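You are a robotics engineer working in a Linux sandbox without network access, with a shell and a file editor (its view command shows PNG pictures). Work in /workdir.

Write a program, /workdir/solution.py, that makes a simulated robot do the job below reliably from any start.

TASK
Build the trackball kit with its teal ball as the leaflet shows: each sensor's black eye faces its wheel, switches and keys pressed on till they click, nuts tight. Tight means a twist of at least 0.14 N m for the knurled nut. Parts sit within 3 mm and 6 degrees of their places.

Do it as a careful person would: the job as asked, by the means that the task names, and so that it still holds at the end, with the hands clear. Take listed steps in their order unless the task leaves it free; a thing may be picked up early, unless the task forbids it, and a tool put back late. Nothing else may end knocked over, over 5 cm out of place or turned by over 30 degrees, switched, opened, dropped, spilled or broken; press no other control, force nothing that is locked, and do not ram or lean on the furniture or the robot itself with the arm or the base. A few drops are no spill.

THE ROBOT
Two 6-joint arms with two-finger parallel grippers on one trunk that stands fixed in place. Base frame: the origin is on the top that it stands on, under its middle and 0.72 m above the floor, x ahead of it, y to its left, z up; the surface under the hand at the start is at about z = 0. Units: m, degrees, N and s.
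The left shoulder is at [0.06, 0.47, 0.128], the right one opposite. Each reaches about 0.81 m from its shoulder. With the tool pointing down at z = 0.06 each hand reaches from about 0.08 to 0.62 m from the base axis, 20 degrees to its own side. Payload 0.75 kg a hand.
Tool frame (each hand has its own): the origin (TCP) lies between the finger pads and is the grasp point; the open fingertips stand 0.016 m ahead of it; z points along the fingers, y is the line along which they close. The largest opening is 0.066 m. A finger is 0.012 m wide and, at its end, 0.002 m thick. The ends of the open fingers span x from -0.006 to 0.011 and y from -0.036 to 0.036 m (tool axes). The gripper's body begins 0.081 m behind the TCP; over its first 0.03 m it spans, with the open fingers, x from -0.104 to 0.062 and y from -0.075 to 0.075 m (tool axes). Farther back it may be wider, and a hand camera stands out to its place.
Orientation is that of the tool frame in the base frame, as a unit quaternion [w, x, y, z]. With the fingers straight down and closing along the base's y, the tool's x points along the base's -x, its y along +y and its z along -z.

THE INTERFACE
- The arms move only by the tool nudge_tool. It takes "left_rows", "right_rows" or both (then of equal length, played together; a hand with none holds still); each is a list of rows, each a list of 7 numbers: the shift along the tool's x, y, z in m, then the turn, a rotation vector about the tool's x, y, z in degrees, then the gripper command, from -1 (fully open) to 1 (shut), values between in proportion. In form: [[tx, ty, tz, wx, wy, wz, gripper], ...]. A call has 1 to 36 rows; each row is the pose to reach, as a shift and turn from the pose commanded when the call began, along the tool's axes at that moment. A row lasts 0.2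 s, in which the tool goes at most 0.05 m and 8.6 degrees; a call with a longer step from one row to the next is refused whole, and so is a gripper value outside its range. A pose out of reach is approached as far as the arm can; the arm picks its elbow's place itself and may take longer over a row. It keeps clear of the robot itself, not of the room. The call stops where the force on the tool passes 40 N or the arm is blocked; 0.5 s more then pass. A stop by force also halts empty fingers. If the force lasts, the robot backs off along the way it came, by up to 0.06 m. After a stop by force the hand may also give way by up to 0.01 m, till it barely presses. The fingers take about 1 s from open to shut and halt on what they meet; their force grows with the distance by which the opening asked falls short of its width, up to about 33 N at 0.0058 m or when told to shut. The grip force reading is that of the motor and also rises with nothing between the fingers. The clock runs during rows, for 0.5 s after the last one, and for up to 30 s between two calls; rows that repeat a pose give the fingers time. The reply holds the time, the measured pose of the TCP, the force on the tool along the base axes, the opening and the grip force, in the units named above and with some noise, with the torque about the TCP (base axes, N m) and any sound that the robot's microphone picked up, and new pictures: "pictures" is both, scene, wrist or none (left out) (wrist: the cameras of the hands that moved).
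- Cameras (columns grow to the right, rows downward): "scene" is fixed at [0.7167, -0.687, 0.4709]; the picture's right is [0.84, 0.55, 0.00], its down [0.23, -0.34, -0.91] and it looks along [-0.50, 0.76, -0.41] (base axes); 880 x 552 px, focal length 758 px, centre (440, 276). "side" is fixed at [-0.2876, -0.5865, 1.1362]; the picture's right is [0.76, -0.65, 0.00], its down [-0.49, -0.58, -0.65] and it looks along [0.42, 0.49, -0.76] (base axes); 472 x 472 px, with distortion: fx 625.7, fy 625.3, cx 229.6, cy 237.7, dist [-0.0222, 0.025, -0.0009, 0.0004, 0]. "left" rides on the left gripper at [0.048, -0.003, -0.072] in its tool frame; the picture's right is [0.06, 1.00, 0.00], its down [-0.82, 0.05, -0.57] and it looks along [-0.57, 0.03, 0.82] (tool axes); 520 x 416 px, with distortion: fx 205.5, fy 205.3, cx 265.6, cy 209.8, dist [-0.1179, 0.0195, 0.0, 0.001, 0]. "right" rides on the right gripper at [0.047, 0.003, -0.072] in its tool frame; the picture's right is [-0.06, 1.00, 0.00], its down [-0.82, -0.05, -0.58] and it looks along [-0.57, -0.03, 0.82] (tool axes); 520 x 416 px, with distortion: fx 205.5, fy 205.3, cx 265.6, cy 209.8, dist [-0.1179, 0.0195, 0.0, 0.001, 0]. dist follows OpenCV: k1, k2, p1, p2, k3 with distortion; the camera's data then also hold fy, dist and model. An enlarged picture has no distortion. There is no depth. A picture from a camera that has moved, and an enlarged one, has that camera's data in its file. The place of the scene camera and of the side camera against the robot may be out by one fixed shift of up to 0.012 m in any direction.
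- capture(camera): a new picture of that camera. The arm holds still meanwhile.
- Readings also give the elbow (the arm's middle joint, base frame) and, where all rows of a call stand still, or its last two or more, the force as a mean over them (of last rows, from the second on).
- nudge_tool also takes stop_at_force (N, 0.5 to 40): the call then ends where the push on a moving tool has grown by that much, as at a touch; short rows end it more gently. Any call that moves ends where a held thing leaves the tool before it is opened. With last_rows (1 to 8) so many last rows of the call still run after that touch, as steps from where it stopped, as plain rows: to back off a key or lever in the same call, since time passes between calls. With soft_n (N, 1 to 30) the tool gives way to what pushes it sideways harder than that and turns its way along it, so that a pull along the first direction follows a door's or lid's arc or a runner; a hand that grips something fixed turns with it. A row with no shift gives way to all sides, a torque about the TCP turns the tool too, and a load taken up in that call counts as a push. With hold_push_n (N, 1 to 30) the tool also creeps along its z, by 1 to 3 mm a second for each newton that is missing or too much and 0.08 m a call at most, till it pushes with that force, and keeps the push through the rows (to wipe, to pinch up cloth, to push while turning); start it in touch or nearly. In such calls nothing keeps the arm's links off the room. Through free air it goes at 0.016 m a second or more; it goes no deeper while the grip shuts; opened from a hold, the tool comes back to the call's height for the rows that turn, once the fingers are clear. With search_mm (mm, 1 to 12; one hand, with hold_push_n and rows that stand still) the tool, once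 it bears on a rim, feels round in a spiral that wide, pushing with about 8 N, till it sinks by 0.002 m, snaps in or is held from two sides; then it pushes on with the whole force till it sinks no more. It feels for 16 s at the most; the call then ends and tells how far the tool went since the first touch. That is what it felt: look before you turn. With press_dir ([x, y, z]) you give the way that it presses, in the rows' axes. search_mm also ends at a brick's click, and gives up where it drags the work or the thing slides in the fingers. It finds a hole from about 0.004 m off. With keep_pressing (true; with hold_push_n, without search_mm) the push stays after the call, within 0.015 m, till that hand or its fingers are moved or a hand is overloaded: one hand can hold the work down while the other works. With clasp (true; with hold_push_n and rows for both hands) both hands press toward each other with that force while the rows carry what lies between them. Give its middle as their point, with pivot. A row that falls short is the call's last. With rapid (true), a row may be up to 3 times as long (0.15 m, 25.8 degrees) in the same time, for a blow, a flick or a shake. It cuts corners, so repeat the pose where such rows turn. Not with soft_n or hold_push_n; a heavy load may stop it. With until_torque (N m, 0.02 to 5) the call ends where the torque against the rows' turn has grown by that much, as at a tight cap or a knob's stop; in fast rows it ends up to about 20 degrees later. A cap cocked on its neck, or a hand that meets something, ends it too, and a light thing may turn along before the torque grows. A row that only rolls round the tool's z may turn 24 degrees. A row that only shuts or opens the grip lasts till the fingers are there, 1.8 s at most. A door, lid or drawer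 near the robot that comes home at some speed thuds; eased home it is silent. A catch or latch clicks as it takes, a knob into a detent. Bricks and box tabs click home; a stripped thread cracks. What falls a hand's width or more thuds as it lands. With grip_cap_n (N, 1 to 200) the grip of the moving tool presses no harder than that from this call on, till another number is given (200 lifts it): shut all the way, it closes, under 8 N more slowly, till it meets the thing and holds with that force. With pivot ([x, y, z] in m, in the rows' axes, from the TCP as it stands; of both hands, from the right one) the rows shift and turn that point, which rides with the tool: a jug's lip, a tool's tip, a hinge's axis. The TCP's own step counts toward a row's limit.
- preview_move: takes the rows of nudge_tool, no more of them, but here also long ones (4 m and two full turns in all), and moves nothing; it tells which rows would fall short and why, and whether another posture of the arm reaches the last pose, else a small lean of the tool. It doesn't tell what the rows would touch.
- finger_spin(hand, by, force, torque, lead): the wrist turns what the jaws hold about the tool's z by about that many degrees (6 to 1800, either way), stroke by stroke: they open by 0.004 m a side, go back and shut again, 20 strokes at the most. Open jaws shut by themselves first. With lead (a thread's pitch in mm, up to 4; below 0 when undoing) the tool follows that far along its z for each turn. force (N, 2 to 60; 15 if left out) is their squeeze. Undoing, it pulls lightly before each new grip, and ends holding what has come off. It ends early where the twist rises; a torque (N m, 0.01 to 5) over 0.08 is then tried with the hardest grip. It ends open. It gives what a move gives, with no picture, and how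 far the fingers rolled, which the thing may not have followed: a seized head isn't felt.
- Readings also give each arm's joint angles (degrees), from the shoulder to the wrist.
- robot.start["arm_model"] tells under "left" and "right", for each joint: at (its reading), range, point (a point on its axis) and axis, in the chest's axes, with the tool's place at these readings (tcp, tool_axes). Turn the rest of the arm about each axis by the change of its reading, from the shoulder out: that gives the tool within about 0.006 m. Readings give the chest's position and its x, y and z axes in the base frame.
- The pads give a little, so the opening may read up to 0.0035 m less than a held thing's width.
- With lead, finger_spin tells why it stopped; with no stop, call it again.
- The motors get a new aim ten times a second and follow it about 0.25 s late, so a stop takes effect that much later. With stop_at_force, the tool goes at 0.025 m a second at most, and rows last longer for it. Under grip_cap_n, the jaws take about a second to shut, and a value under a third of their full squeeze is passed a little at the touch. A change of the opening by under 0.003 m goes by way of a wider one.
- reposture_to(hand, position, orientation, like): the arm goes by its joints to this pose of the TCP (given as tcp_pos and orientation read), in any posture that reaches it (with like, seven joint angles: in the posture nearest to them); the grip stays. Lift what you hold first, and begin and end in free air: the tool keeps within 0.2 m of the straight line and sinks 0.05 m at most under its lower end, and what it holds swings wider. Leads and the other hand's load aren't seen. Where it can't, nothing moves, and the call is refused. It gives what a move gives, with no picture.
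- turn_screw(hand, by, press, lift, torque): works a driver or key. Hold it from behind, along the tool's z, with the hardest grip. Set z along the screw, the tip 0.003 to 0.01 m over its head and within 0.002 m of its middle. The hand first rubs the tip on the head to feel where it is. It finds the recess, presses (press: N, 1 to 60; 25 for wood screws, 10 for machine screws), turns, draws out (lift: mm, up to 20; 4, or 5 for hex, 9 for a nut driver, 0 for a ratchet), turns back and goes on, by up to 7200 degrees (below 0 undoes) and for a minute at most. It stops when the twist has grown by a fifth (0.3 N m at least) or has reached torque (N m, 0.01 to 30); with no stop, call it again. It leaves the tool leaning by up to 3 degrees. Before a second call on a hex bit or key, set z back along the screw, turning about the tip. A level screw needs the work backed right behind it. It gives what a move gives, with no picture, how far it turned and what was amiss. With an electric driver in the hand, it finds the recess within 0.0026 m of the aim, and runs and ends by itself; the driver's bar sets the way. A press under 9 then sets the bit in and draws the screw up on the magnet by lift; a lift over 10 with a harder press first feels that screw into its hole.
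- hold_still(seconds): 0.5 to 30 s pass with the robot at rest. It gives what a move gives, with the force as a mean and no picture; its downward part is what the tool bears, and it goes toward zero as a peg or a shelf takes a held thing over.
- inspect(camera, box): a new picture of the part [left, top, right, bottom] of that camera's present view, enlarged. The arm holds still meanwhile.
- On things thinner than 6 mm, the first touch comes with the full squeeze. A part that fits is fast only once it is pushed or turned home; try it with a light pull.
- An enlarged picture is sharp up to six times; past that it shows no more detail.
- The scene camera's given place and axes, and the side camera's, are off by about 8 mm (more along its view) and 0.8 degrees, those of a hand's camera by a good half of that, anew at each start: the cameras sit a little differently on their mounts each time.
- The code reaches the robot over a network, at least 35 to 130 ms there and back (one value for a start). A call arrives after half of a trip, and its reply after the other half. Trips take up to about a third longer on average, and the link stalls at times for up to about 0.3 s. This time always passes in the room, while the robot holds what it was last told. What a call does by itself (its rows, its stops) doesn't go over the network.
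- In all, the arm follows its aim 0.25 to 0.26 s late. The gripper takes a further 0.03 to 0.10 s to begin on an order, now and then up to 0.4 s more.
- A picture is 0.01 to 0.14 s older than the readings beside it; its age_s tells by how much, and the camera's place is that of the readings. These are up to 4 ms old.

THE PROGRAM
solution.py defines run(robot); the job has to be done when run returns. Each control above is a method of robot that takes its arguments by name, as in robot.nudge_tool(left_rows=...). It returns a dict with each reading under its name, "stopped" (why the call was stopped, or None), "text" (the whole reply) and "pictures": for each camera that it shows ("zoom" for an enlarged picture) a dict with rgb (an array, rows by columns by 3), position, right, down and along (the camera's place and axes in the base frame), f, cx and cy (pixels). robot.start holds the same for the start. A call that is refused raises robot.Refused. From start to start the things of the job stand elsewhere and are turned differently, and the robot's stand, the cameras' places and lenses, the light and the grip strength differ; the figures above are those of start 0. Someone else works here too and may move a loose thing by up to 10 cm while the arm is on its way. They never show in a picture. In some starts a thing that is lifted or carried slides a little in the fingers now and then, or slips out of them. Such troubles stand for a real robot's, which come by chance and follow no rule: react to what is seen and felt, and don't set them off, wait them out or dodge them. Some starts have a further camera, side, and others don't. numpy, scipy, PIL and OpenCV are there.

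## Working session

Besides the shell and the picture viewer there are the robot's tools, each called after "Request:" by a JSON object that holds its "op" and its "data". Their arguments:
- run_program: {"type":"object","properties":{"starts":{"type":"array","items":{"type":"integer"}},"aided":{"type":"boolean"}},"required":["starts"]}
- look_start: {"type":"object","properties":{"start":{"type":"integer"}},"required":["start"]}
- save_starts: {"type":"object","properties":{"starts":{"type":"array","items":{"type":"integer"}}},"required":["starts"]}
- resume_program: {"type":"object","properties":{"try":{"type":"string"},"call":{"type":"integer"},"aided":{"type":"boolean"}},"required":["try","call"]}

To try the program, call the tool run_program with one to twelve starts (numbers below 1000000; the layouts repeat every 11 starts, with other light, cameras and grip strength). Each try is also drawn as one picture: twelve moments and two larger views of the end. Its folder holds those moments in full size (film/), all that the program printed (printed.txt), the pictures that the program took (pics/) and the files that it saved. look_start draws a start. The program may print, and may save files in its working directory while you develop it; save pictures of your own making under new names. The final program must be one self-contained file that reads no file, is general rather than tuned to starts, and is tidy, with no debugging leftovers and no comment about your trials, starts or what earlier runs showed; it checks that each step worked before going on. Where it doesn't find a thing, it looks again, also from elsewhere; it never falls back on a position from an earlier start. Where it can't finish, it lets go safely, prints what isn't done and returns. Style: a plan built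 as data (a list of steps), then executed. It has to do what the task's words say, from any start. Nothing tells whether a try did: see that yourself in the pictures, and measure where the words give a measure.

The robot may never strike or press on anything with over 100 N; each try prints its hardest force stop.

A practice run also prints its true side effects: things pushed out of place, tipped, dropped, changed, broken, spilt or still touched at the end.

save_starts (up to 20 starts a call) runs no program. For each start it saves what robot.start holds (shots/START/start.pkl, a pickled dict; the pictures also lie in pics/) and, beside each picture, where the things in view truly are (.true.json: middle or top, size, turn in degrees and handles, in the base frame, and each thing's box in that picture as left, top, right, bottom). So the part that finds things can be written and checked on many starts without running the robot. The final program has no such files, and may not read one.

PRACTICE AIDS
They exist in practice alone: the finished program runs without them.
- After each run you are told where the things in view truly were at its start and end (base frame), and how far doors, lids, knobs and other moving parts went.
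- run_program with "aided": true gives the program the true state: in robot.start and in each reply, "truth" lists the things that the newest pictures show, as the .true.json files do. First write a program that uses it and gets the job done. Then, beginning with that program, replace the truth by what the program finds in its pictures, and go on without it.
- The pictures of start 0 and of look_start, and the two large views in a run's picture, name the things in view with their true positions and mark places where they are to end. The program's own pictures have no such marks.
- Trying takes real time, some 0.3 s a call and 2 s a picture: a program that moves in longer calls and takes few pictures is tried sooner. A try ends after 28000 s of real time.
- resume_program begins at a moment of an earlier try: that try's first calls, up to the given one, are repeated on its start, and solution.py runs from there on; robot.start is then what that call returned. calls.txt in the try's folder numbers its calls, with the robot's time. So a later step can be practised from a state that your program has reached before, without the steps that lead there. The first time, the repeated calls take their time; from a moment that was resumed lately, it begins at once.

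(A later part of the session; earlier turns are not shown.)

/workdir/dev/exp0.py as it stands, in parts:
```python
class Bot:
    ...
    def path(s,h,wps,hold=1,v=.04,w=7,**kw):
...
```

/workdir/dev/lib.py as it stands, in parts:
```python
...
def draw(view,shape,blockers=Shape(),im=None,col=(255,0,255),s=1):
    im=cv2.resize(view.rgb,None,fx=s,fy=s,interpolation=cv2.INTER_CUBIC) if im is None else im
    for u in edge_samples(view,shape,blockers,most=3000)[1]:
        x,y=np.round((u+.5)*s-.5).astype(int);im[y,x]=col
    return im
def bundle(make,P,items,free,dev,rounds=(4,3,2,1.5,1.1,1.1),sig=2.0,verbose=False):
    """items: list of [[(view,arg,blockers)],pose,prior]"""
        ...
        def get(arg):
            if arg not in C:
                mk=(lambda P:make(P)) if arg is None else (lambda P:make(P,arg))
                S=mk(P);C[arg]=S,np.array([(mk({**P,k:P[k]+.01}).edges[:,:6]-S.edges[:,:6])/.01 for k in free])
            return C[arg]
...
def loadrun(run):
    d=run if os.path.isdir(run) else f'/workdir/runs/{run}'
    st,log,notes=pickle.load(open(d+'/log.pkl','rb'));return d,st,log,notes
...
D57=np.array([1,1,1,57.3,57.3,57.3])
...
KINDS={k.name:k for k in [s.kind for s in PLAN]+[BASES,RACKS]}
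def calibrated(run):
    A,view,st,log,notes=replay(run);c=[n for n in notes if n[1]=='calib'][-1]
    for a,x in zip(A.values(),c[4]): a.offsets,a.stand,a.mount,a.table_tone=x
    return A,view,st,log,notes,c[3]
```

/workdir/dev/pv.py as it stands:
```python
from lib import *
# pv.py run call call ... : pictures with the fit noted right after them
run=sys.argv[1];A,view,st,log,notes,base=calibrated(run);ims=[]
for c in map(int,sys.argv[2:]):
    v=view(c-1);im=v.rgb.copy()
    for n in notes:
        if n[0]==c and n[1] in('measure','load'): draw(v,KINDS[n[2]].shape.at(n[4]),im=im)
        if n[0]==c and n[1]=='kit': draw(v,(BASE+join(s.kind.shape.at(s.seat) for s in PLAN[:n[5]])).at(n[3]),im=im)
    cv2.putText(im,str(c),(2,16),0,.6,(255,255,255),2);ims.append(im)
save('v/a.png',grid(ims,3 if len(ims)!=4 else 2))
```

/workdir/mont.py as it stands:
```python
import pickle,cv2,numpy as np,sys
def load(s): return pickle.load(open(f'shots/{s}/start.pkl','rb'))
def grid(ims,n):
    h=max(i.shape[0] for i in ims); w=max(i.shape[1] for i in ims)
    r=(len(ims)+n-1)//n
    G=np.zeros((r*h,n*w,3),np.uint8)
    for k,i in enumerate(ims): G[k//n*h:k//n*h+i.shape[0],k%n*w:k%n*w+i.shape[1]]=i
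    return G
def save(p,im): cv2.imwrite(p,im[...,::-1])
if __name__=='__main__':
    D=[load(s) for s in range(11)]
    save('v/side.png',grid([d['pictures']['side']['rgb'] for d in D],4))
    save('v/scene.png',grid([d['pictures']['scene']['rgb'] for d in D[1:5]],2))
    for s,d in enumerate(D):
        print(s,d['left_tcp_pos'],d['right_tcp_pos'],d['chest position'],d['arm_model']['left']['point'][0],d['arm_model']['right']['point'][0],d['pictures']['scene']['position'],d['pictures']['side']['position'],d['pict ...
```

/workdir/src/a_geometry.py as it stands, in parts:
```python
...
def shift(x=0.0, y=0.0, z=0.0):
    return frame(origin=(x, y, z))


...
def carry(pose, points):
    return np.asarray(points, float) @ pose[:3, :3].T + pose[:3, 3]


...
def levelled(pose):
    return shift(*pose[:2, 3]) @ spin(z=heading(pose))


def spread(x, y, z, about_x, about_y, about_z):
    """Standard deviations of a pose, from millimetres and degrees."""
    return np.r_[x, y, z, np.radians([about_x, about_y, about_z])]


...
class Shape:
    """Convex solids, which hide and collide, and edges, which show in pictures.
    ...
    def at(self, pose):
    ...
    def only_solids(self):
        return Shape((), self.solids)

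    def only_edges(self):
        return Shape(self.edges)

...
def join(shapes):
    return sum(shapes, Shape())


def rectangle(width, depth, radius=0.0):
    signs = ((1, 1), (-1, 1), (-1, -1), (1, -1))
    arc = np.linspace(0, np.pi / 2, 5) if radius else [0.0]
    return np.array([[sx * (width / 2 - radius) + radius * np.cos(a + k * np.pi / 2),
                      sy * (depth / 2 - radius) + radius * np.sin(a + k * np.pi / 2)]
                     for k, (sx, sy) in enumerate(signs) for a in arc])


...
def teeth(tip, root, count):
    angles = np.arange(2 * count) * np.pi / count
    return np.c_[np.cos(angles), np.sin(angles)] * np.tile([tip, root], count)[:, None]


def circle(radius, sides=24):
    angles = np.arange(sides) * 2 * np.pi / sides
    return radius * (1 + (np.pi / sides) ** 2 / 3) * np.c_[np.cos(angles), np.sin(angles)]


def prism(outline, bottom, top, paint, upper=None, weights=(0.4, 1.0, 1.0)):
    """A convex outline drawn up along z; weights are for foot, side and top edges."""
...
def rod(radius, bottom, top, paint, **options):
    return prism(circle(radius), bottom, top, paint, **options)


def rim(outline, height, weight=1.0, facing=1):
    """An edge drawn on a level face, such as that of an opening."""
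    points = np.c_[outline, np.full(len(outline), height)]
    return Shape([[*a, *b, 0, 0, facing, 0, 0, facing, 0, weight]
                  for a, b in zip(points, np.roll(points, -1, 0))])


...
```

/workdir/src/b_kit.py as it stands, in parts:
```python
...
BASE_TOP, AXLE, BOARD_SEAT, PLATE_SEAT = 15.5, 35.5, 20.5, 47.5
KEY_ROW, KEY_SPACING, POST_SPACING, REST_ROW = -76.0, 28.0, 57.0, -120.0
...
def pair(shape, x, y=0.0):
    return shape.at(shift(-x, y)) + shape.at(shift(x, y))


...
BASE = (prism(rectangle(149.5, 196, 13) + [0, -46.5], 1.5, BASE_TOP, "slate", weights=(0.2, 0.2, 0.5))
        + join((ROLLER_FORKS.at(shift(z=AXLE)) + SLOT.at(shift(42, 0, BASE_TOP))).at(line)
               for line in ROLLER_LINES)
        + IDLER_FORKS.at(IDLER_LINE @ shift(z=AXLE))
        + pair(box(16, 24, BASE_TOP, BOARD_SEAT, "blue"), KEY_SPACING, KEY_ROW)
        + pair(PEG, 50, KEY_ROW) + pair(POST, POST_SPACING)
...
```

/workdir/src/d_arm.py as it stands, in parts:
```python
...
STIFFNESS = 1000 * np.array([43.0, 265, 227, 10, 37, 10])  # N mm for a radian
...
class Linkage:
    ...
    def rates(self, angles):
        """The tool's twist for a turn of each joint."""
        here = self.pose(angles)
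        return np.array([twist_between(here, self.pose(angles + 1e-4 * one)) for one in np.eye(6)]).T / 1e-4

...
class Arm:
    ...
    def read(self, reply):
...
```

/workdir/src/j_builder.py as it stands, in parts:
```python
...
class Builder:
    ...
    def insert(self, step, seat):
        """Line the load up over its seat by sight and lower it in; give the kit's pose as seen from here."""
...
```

```bash
cd /workdir; cat > dev/cl.py <<'E'
from lib import *
# cl.py run first last : calls
A,view,st,log,notes,base=calibrated(sys.argv[1])
for i in range(int(sys.argv[2]),int(sys.argv[3])+1):
    n,kw,r=log[i]
    if n=='inspect': print(i,'inspect',r.get('heard') or '');continue
    h=kw.get('hand') or [q for q in kw if 'rows' in q][0][:-5];a=A[h];a.read(r);rows=kw.get(h+'_rows',[[0]*7])
    print(i,h[0],len(rows),'t',r['time'],'tip',carry(a.pose,[0,0,16]).round(1),'q456',np.degrees(a.angles[3:]).round(1),'F',r[h+'_force'],'Tz',r[h+'_ft_torque'][2],'w',round(a.width,1),r[h+'_gripper_force'],r.get('heard') or '',(r['stopped'] or '')[:60])
E
python dev/cl.py 018_start105 458 468; python dev/cl.py 018_start105 540 548; python dev/cl.py 018_start105 571 574; python dev/lg.py 018_start105 "red key" | cut -c1-2500;  python dev/pv.py 018_start100 226 246 248 889 918 1106
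```

```text
458 r 1 t 694.1 tip [265.7 -68.4  33.8] q456 [33.5 51.1 83.5] F [0.5, 1.5, 2.7] Tz 0.0 w 12.9 32.5  
459 r 1 t 695.1 tip [264.7 -68.1  30.7] q456 [33.5 50.4 83.1] F [1.2, 1.2, 2.5] Tz 0.04 w 12.9 32.8  
460 r 1 t 696.1 tip [265.2 -67.8  29.5] q456 [33.9 50.2 82.8] F [-0.9, 0.7, 3.8] Tz 0.0 w 12.9 32.4  
461 r 1 t 697.1 tip [265.5 -67.7  29.5] q456 [34.  50.2 82.6] F [-0.2, 0.5, 7.0] Tz -0.03 w 12.9 33.1  
462 r 1 t 698.1 tip [265.7 -67.4  29.2] q456 [34.1 50.  82.6] F [-0.1, -0.3, 8.8] Tz 0.05 w 12.9 32.9  
463 r 1 t 699.1 tip [265.7 -67.4  28.8] q456 [33.7 49.9 82.7] F [0.9, -0.7, 10.9] Tz 0.12 w 12.9 32.9 snap 
464 inspect 
465 r 1 t 700.6 tip [265.9 -67.5  29.3] q456 [33.6 50.  82.7] F [-1.6, -1.5, -0.4] Tz -0.01 w 12.9 32.4 pop 
466 r 1 t 701.8 tip [266.  -66.4  30.4] q456 [33.7 49.9 82.6] F [-1.2, -0.6, -1.5] Tz 0.02 w 27.8 0.0  
467 r 7 t 704.0 tip [269.6 -68.3  51.9] q456 [33.8 54.5 84.8] F [-0.1, 2.6, -1.7] Tz -0.02 w 27.8 0.1  
468 r 4 t 705.5 tip [269.7 -68.2  68.3] q456 [32.8 56.9 86.8] F [1.2, 5.0, -1.8] Tz -0.1 w 27.8 0.0  
540 l 1 t 806.4 tip [269.6 -66.6  50. ] q456 [ -3.8 100.3 155.1] F [-0.2, 3.3, -3.8] Tz 0.02 w 25.1 33.1  
541 l 1 t 807.5 tip [269.9 -66.6  47.7] q456 [ -3.9  99.3 155.1] F [2.1, -5.7, -1.3] Tz 0.0 w 25.1 32.9  
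542 l 1 t 808.4 tip [269.8 -66.4  48. ] q456 [ -3.9  99.7 155.1] F [-0.3, 3.2, -2.1] Tz 0.04 w 25.1 32.6  
543 l 1 t 809.5 tip [269.3 -66.1  47.1] q456 [ -3.8  99.1 154.8] F [-3.7, 9.8, -2.7] Tz 0.02 w 25.1 32.8 snap 
544 l 1 t 810.5 tip [269.9 -66.8  48. ] q456 [ -3.8  99.3 155. ] F [3.0, -8.1, 1.6] Tz -0.07 w 25.1 32.6  
545 l 1 t 811.4 tip [269.8 -66.9  46.3] q456 [ -3.8  98.8 155.1] F [5.6, -16.1, 3.7] Tz 0.03 w 25.1 32.8  
546 l 1 t 812.4 tip [269.7 -67.2  46.3] q456 [ -3.7  97.8 155.1] F [5.6, -16.4, 4.8] Tz -0.08 w 25.1 33.0  
547 inspect 
548 l 5 t 814.6 tip [271.  -69.9  60.4] q456 [ -3.8 103.4 155. ] F [-3.7, 7.6, 1.3] Tz 0.03 w 25.1 32.4  
571 l 1 t 837.9 tip [269.1 -64.9  49.5] q456 [ -5.2  90.5 155.6] F [6.1, -15.6, 1.0] Tz -0.09 w 25.1 33.4  
572 l 1 t 838.9 tip [268.8 -63.9  44.6] q456 [ -5.2  89.7 155.7] F [4.9, -16.9, 2.1] Tz 0.12 w 25.1 32.7  
573 l 1 t 839.9 tip [268.5 -64.2  41.1] q456 [ -5.1  89.  155.5] F [5.5, -15.4, 5.3] Tz 0.11 w 25.1 32.9 snap 
574 l 1 t 840.9 tip [268.7 -64.6  41. ] q456 [ -5.1  88.5 155.6] F [5.2, -15.1, 8.1] Tz 0.08 w 25.1 33.1  

== red key left c7 w26 g7.0 7.0  @509; meas 0.81 z-1.7 [1.2 -0.1 -2.2 0.4 -1.6 0.2] @514; meas 0.78 z-0.9 [0.1 -0.0 0.8 0.3 -0.4 0.3] @516; meas 0.71 z-1.3 [-0.0 -0.2 -0.4 -0.3 0.3 0.1] @521; grasp [-0.1 0.1 0.4 -0.0 -0.1 0.1]; shut 25.1; load 0.73 [-0.2 0.2 -1.3 0.2 3.2 -0.5] @528; kit 0.70 [-0.3 -0.1 -0.6 0.1 0.0 -0.3]; load 0.72 [0.1 0.1 -1.7 -0.7 3.6 -0.9] @539; kit 0.68 [-0.0 0.5 1.0 0.0 -0.1 0.0]; sink p0(0.6 -1.5 9.1); p0(0.9 -1.5 6.8); p2(0.8 -1.2 7.1); p2(0.2 -0.9 6.2); p4(0.9 -1.6 7.1); p4(0.8 -1.7 5.4); p6(0.6 -2.1 5.5); load 0.73 [0.2 0.1 -1.8 -0.5 3.7 -0.8] @548; INFO ('left', np.float64(5.567070804504468), 'snap'); load 0.72 [0.5 0.1 -2.1 -0.6 3.9 -0.9] @567; kit 0.69 [-0.2 0.6 1.0 0.0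 -0.1 -0.1]; sink p0(1.1 -0.0 16.2); p0(-0.5 -0.4 12.9); p0(-0.2 0.3 8.8); p2(0.4 -0.8 8.2); p2(0.1 0.3 3.3); p2(-0.3 -0.1 -0.3); p4(-0.0 -0.6 -0.4); p6(-0.0 -0.6 -0.4); load 0.73 [0.2 0.2 -1.8 -0.8 3.7 -0.9] @577; INFO ('left', np.float64(-0.8275732237400959), 'snapsnap'); kit 0.66 [-0.4 -0.8 -0.6 -0.1 -0.0 -0.2]; meas 0.86 z37.8 [0.6 0.3 -0.1 1.5 -1.8 -1.2] @583; SEATED [0.6 0.3 -0.1 1.5 -1.8 -1.2]; 
```

View /workdir/v/a.png

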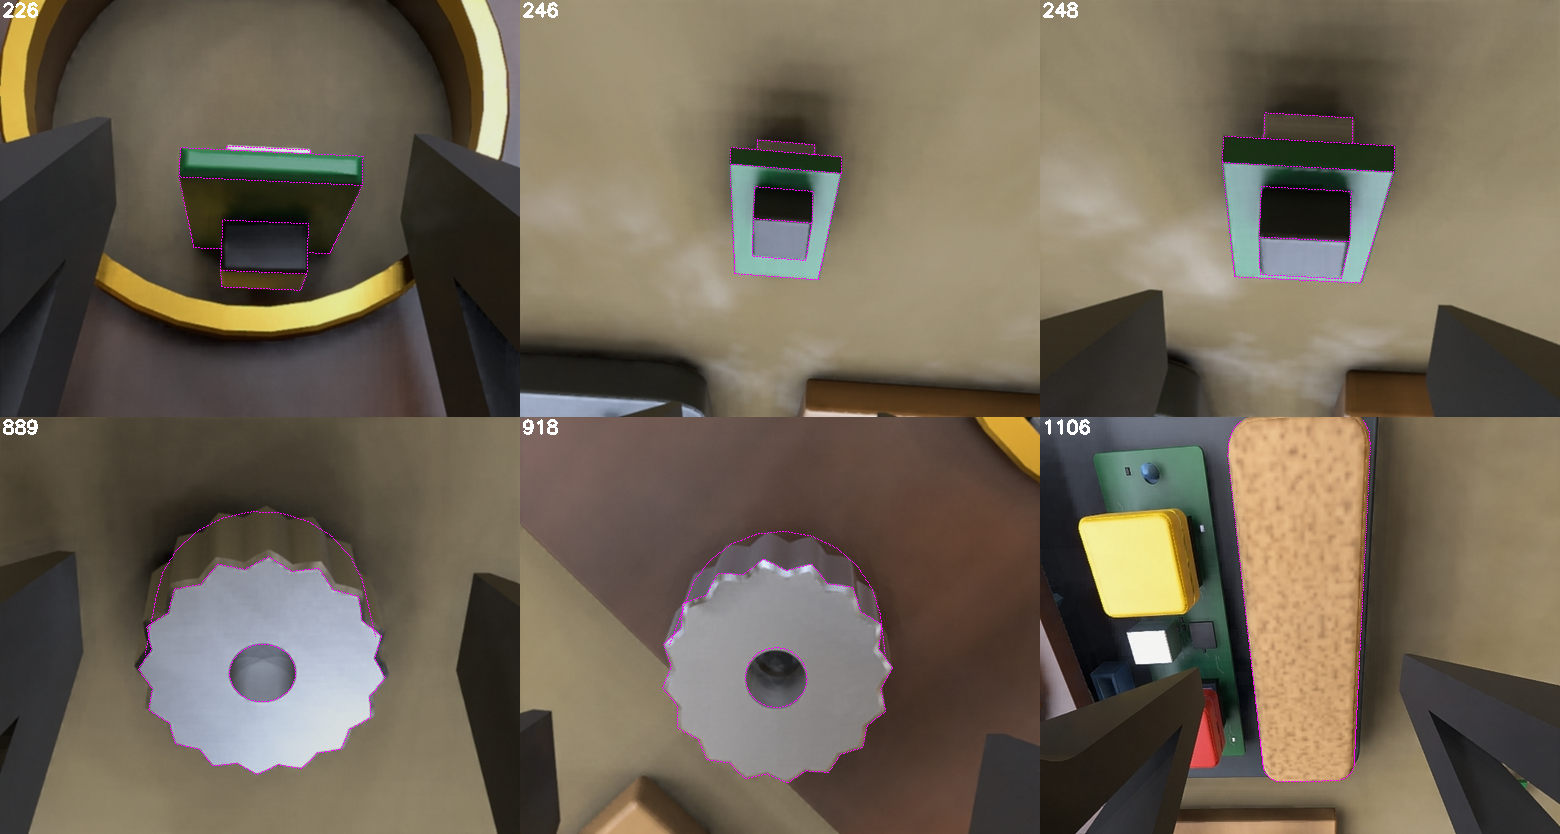

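```bash
cd /workdir; python - <<'E'
import sys; sys.path.insert(0,'dev')
from lib import *
A,view,st,log,notes,base=calibrated('018_start105');a=A['left']
for i in list(range(548,572)):
    n,kw,r=log[i]
    if n=='inspect': continue
    a.read(r);J=a.links.rates(a.angles);w=np.r_[r['left_force'],np.array(r['left_ft_torque'])*1e3]
    print(i,len(kw['left_rows']),carry(a.pose,[0,0,16]).round(1),np.degrees(a.angles).round(2),'lead',np.degrees(-J.T@w/STIFFNESS).round(2))
E
```

```text
548 5 [271.  -69.9  60.4] [ 69.41  63.69  13.78  -3.82 103.42 154.98] lead [-0.43  0.09 -0.16 -0.39 -2.43 -0.22]
549 4 [268.7 -65.9  68.3] [ 69.98  63.3   13.07  -5.21 105.24 155.27] lead [-0.17  0.07  0.09 -0.46  0.56 -0.44]
550 1 [270.1 -66.2  66.6] [ 69.97  62.91  14.18  -5.5  104.39 155.26] lead [ 0.82 -0.25 -0.18  0.46 -0.46 -0.26]
551 1 [270.7 -66.6  67.1] [ 69.95  64.33  11.23  -5.58 105.81 155.09] lead [-0.75 -0.17 -0.08 -1.42  0.23 -0.11]
552 1 [269.8 -68.   62.6] [ 69.98  63.91  12.95  -5.29 104.53 155.15] lead [-0.01 -0.22  0.09  0.18  2.56  0.17]
553 1 [269.7 -68.1  62.8] [ 69.97  62.66  15.42  -5.19 103.17 155.43] lead [-0.02 -0.27 -0.04 -0.22  1.23  0.53]
554 1 [270.2 -68.9  62.7] [ 69.94  62.36  16.03  -5.17 102.59 155.12] lead [-0.14 -0.17  0.2  -0.23  3.22 -0.53]
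555 1 [270.4 -69.3  68.2] [ 69.96  62.18  15.29  -5.25 103.04 155.31] lead [ 0.38 -0.2  -0.22 -0.03 -1.19  0.34]
556 1 [271.2 -70.1  66.9] [ 69.93  63.26  13.39  -5.32 103.75 154.96] lead [ 0.16 -0.25  0.12 -0.42  3.07 -0.47]
557 1 [270.1 -70.1  75.4] [ 69.95  61.23  15.78  -5.05 102.8  155.09] lead [ 0.36 -0.28 -0.38  0.58 -2.29  0.32]
558 1 [271.3 -71.1  72.9] [ 69.96  59.02  20.65  -5.26  99.51 155.32] lead [-1.15  0.07  0.53 -1.7   4.89  0.34]
559 1 [271.  -68.5  71.3] [ 69.96  56.85  25.22  -5.44  97.2  155.35] lead [-0.6   0.23  0.88 -0.2   6.69  0.29]
560 1 [270.9 -68.4  67.8] [ 69.97  56.42  26.74  -5.43  96.11 155.38] lead [-0.85  0.44  1.05 -0.31  6.88  0.42]
561 1 [269.9 -67.7  66.4] [ 69.94  55.72  28.38  -5.17  95.2  155.55] lead [0.53 0.17 0.74 1.5  5.49 0.12]
562 1 [269.3 -66.2  63. ] [ 69.95  55.17  30.1   -5.18  94.29 155.64] lead [-1.07  0.35  1.07 -1.12  7.07 -0.05]
563 1 [269.5 -66.   61.7] [ 69.96  55.1   30.49  -5.28  94.   155.35] lead [-0.49  0.35  1.03 -0.61  6.73 -0.59]
564 1 [268.3 -63.8  61.1] [ 69.93  54.61  31.54  -5.1   93.87 155.53] lead [-0.05 -0.67 -0.73 -0.98 -2.61  0.45]
565 1 [269.3 -66.8  59.7] [ 69.97  54.56  31.89  -5.19  92.73 155.31] lead [-1.02  0.43  1.05 -0.92  6.28 -0.48]
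568 1 [269.8 -64.1  57.6] [ 69.89  54.39  32.63  -5.33  92.72 155.4 ] lead [-1.15  0.29  0.95 -1.57  6.26  0.45]
569 1 [268.2 -64.5  54.3] [ 69.95  54.21  33.61  -5.07  91.94 155.39] lead [-0.31  0.37  1.13  0.42  7.03 -0.41]
570 1 [268.6 -63.8  50.2] [ 69.94  54.    34.8   -5.18  91.   155.37] lead [-0.19  0.28  1.05  0.18  6.77  0.45]
571 1 [269.1 -64.9  49.5] [ 69.93  53.94  35.03  -5.2   90.48 155.65] lead [-0.23  0.34  0.87  0.11  5.07  0.55]
```

```bash
cd /workdir; cat > dev/zs.py <<'E'
from lib import *
from collections import defaultdict
Z=defaultdict(list);L=defaultdict(list);S=defaultdict(list)
for run in sys.argv[1:]:
    d,st,log,notes=loadrun(run);k=0
    for n in notes:
        if n[1]=='route': name=n[2].split()[-1];side=n[3][0];k=0
        if n[1]=='measure':
            k+=1
            if k==2 and n[3]>.3: Z[name].append(f'{side}{n[4][2,3]:.1f}')
        if n[1]=='info' and n[2]=='left': L[name].append(round(float(n[3]),1))
        if n[1]=='seated': S[name].append(n[3]*D57)
for k in Z: print(k,'z',' '.join(Z[k]),'\n   left',*L[k],'\n   seated',np.mean(S[k],0).round(1) if S[k] else '',np.std(S[k],0).round(1) if S[k] else '')
E
python dev/zs.py 018_start10{0,1,5}; python dev/pv.py 018_start105 905 912 918 919 924 925
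```

```text
sensor z r0.2 l27.9 l7.3 l7.0 l0.7 l0.0 l1.0 l-0.8 
   left -0.3 -0.5 -0.6 -0.6 -1.6 
   seated [-0.1 -0.3 -0.3  1.2  0.9 -0.1] [0.5 0.5 0.2 1.7 1.1 0.2]
roller z l31.0 l30.7 l31.8 l31.7 l31.7 l31.4 
   left 0.4 -0.1 0.2 -0.1 -0.5 7.4 -0.6 
   seated [ 0.2  0.2  0.1 -0.1 -0.  -0. ] [0.3 0.3 0.2 0.4 0.3 0.2]
idler z l30.6 l31.7 l31.9 
   left 0.2 -0.5 -0.9 
   seated [ 0.1  0.1 -0.2  0.2 -0.3  0.3] [0.4 0.4 0.3 0.1 0.6 0.2]
board z r-1.0 r-0.1 r0.5 
   left -0.1 -0.5 -0.8 
   seated [ 0.3 -0.5  0.3 -0.1  0.3  0. ] [0.4 0.3 0.2 0.5 0.3 0.1]
switch z l0.6 r1.4 r0.0 r-0.5 r1.5 r0.9 
   left -0.4 0.5 -1.1 -1.2 -0.0 -0.4 
   seated [-0.1  0.   1.7  0.2  1.4  0.1] [0.6 0.1 0.6 0.7 1.4 0.5]
key z l-0.3 r-0.2 r-1.6 r-2.0 l-0.9 r-0.2 
   left 0.2 0.4 -0.1 0.1 5.6 -0.8 0.2 
   seated [-0.   0.   0.6  0.2  0.2 -0.1] [0.3 0.2 0.5 1.  1.1 0.6]
plate z l-0.8 l0.5 l-0.4 
   left -1.4 -1.7 -1.4 
   seated [ 0.3  0.  -0.  -0.1 -0.  -0.1] [0.2 0.4 0.3 0.3 0.2 0.1]
nut z l-2.3 l-2.8 r-1.3 l-4.7 l-4.3 r-2.9 l-1.7 l-4.0 
   left 1.6 10.0 1.1 2.7 -0.3 1.1 
   seated [-1.   0.3  2.  -0.2 -0.9  3.6] [0.6 1.6 1.5 0.4 0.4 5.5]
ring z l-0.3 l1.5 l1.5 
   left 0.9 -0.9 -1.2 
   seated [ 0.3  0.8  1.1 -2.2 -0.2 -0. ] [0.2 0.5 1.6 1.8 0.4 0.2]
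ball z r32.2 r23.6 r25.3 
   left 
   seated [ 0.2 -0.7 -1.2 -0.   0.2  0.3] [0. 0. 0. 0. 0. 0.]
rest z r-1.2 r-2.0 r-3.6 r-3.7 r-3.6 
   left -1.5 9.3 -1.2 7.8 5.8 5.7 6.7 7.7 8.0 8.1 7.7 5.5 7.4 7.6 3.4 
   seated [ 0.1 -1.3 -1.4  1.2  0.1 -0. ] [0.  0.  0.1 0.2 0.2 0. ]
```

View /workdir/v/a.png

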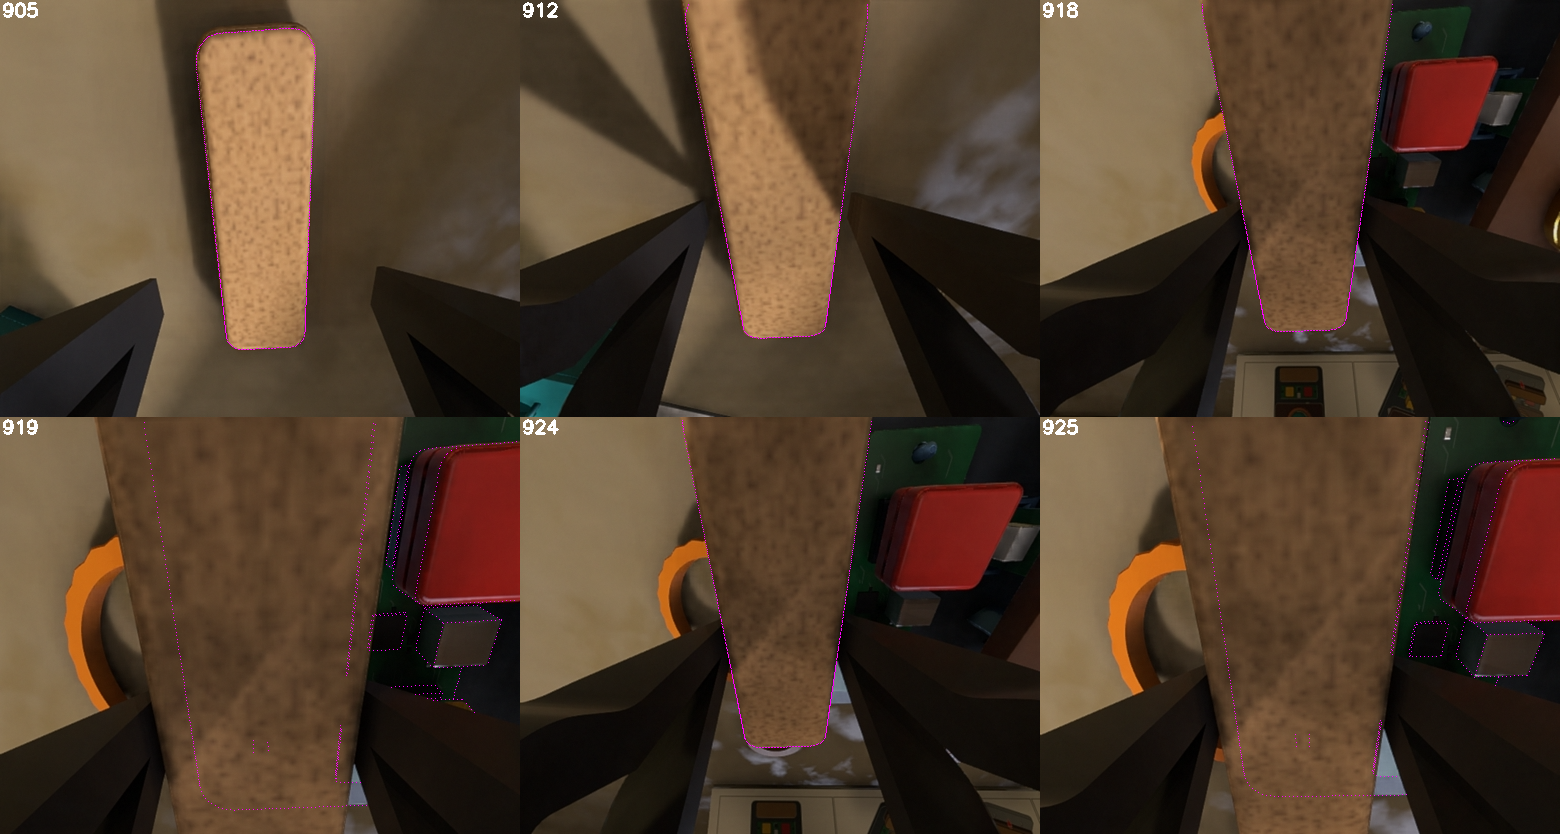

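```bash
cd /workdir; cat > dev/m5.py <<'E'
from lib import *
runs=['018_start100','018_start101','018_start105']
def collect(name,loads=False):
    items=[]
    for run in runs:
        A,view,st,log,notes,base=calibrated(run);cur=None
        for n in notes:
            if n[1]=='route': cur=[]
            if n[1]=='measure' and n[2]==name and cur is not None and n[3]>.3:
                v=view(n[0]-1);cur.append((v,None,Shape()))
                if len(cur)==1:
                    P=n[4].copy();r=carry(P,KINDS[name].middle)-v.eye;P=levelled(shift(*-P[2,3]*r/r[2])@P)
                if len(cur)==3: items.append([cur,P,P.copy()]);cur=None
    return items
w=sys.argv[1]
if w=='rest':
    def mk(p): return (prism(rectangle(p['L'],p['W'],p['r']),0,15,'walnut',weights=(0.4,1,0.0))+prism(rectangle(p['l'],p['w'],p['r']),15,p['h'],'cork',weights=(0,1,1)))
    it=collect('wrist rest');P=dict(L=120,W=37.6,r=7.6,l=119.4,w=37.6,h=22.8)
    P=bundle(mk,P,it,['L','W','l','w','r','h'],spread(5,5,.4,.3,.3,3),rounds=(6,4,3,2,1.5,1.1,1.1),sig=1)
if w=='nut':
    def mk(p): return rod(p['R'],p['b'],15,'steel',weights=(.3,.3,0)).only_edges()+rod(9.3,3,15,'steel').only_solids()+rim(circle(p['hole']),15,2.5)+rim(teeth(p['tip'],p['root'],16),15)
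    it=collect('nut');P=dict(R=10.4,b=3,hole=2.92,tip=10.8,root=9.8)
    P=bundle(mk,P,it,['hole','tip','root'],spread(5,5,.4,.3,.3,3),rounds=(4,3,2,1.5,1.1,1.1),sig=1)
if w=='pins':
    def mk(p): return BASE0+pair(rod(p['r'],BASE_TOP,p['h'],'steel',weights=(3,3,0)),p['x'],p['y'])
    pin=pair(rod(2.5,BASE_TOP,24.5,'steel',weights=(0,.5,0)),40,REST_ROW);BASE0=Shape(BASE.edges[:-len(pin.edges)],BASE.solids[:-2]);it=[]
    for run in runs:
        A,view,st,log,notes,base=calibrated(run)
        for c in [n for n in notes if n[1]=='calib'][-1][6]: it.append([[(view(c),None,Shape())],base.copy(),base.copy()])
    P=bundle(mk,dict(r=2.5,h=24.5,x=40,y=-120.5),it,['r','x','y'],spread(2,2,2,1,1,1),rounds=(2,1.5,1.1,1.1))
print([round(i[1][2,3],1) for i in it])
ims=[draw(v,mk(P).at(i[1])) for i in it[::len(it)//2][:2] for v,_,_ in i[0]]
save(f'v/{w}.png',grid(ims,3))
E
python dev/m5.py rest; python dev/m5.py nut; python dev/m5.py pins
```

```text
q 0.75 0.67 {'L': 120.0, 'W': 37.6, 'r': 7.46, 'l': 118.81, 'w': 36.53, 'h': 22.05} loose {'L': 1.0, 'W': 1.0, 'l': 0.24, 'r': 0.17, 'h': 0.25}
[np.float64(1.3), np.float64(-0.1), np.float64(-0.3), np.float64(-0.5), np.float64(-0.4)]
q 0.6 0.48 {'R': 10.4, 'b': 3.0, 'hole': 2.87, 'tip': 10.53, 'root': 9.57} loose {}
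[np.float64(1.2), np.float64(0.6), np.float64(0.5), np.float64(0.4), np.float64(-0.0), np.float64(0.3), np.float64(1.6), np.float64(0.5)]
q 0.7 0.65 {'r': 2.79, 'h': 24.5, 'x': 40.01, 'y': -121.18} loose {}
[np.float64(0.1), np.float64(-0.0), np.float64(-0.1), np.float64(-0.3), np.float64(-0.0), np.float64(0.2), np.float64(0.2), np.float64(-0.0), np.float64(0.2), np.float64(-0.3), np.float64(0.1), np.float64(-0.2), np.float64(-0.0), np.float64(-0.0), np.float64(0.1), np.float64(-0.1), np.float64(0.2), np.float64(0.2), np.float64(-0.2), np.float64(0.1), np.float64(0.2), np.float64(-0.1), np.float64(-0.2), np.float64(0.2), np.float64(0.2), np.float64(-0.3), np.float64(0.1), np.float64(0.0), np.float64(0.1), np.float64(0.1), np.float64(0.0), np.float64(-0.2), np.float64(-0.1), np.float64(-0.1), np.float64(0.3), np.float64(-0.0)]
```

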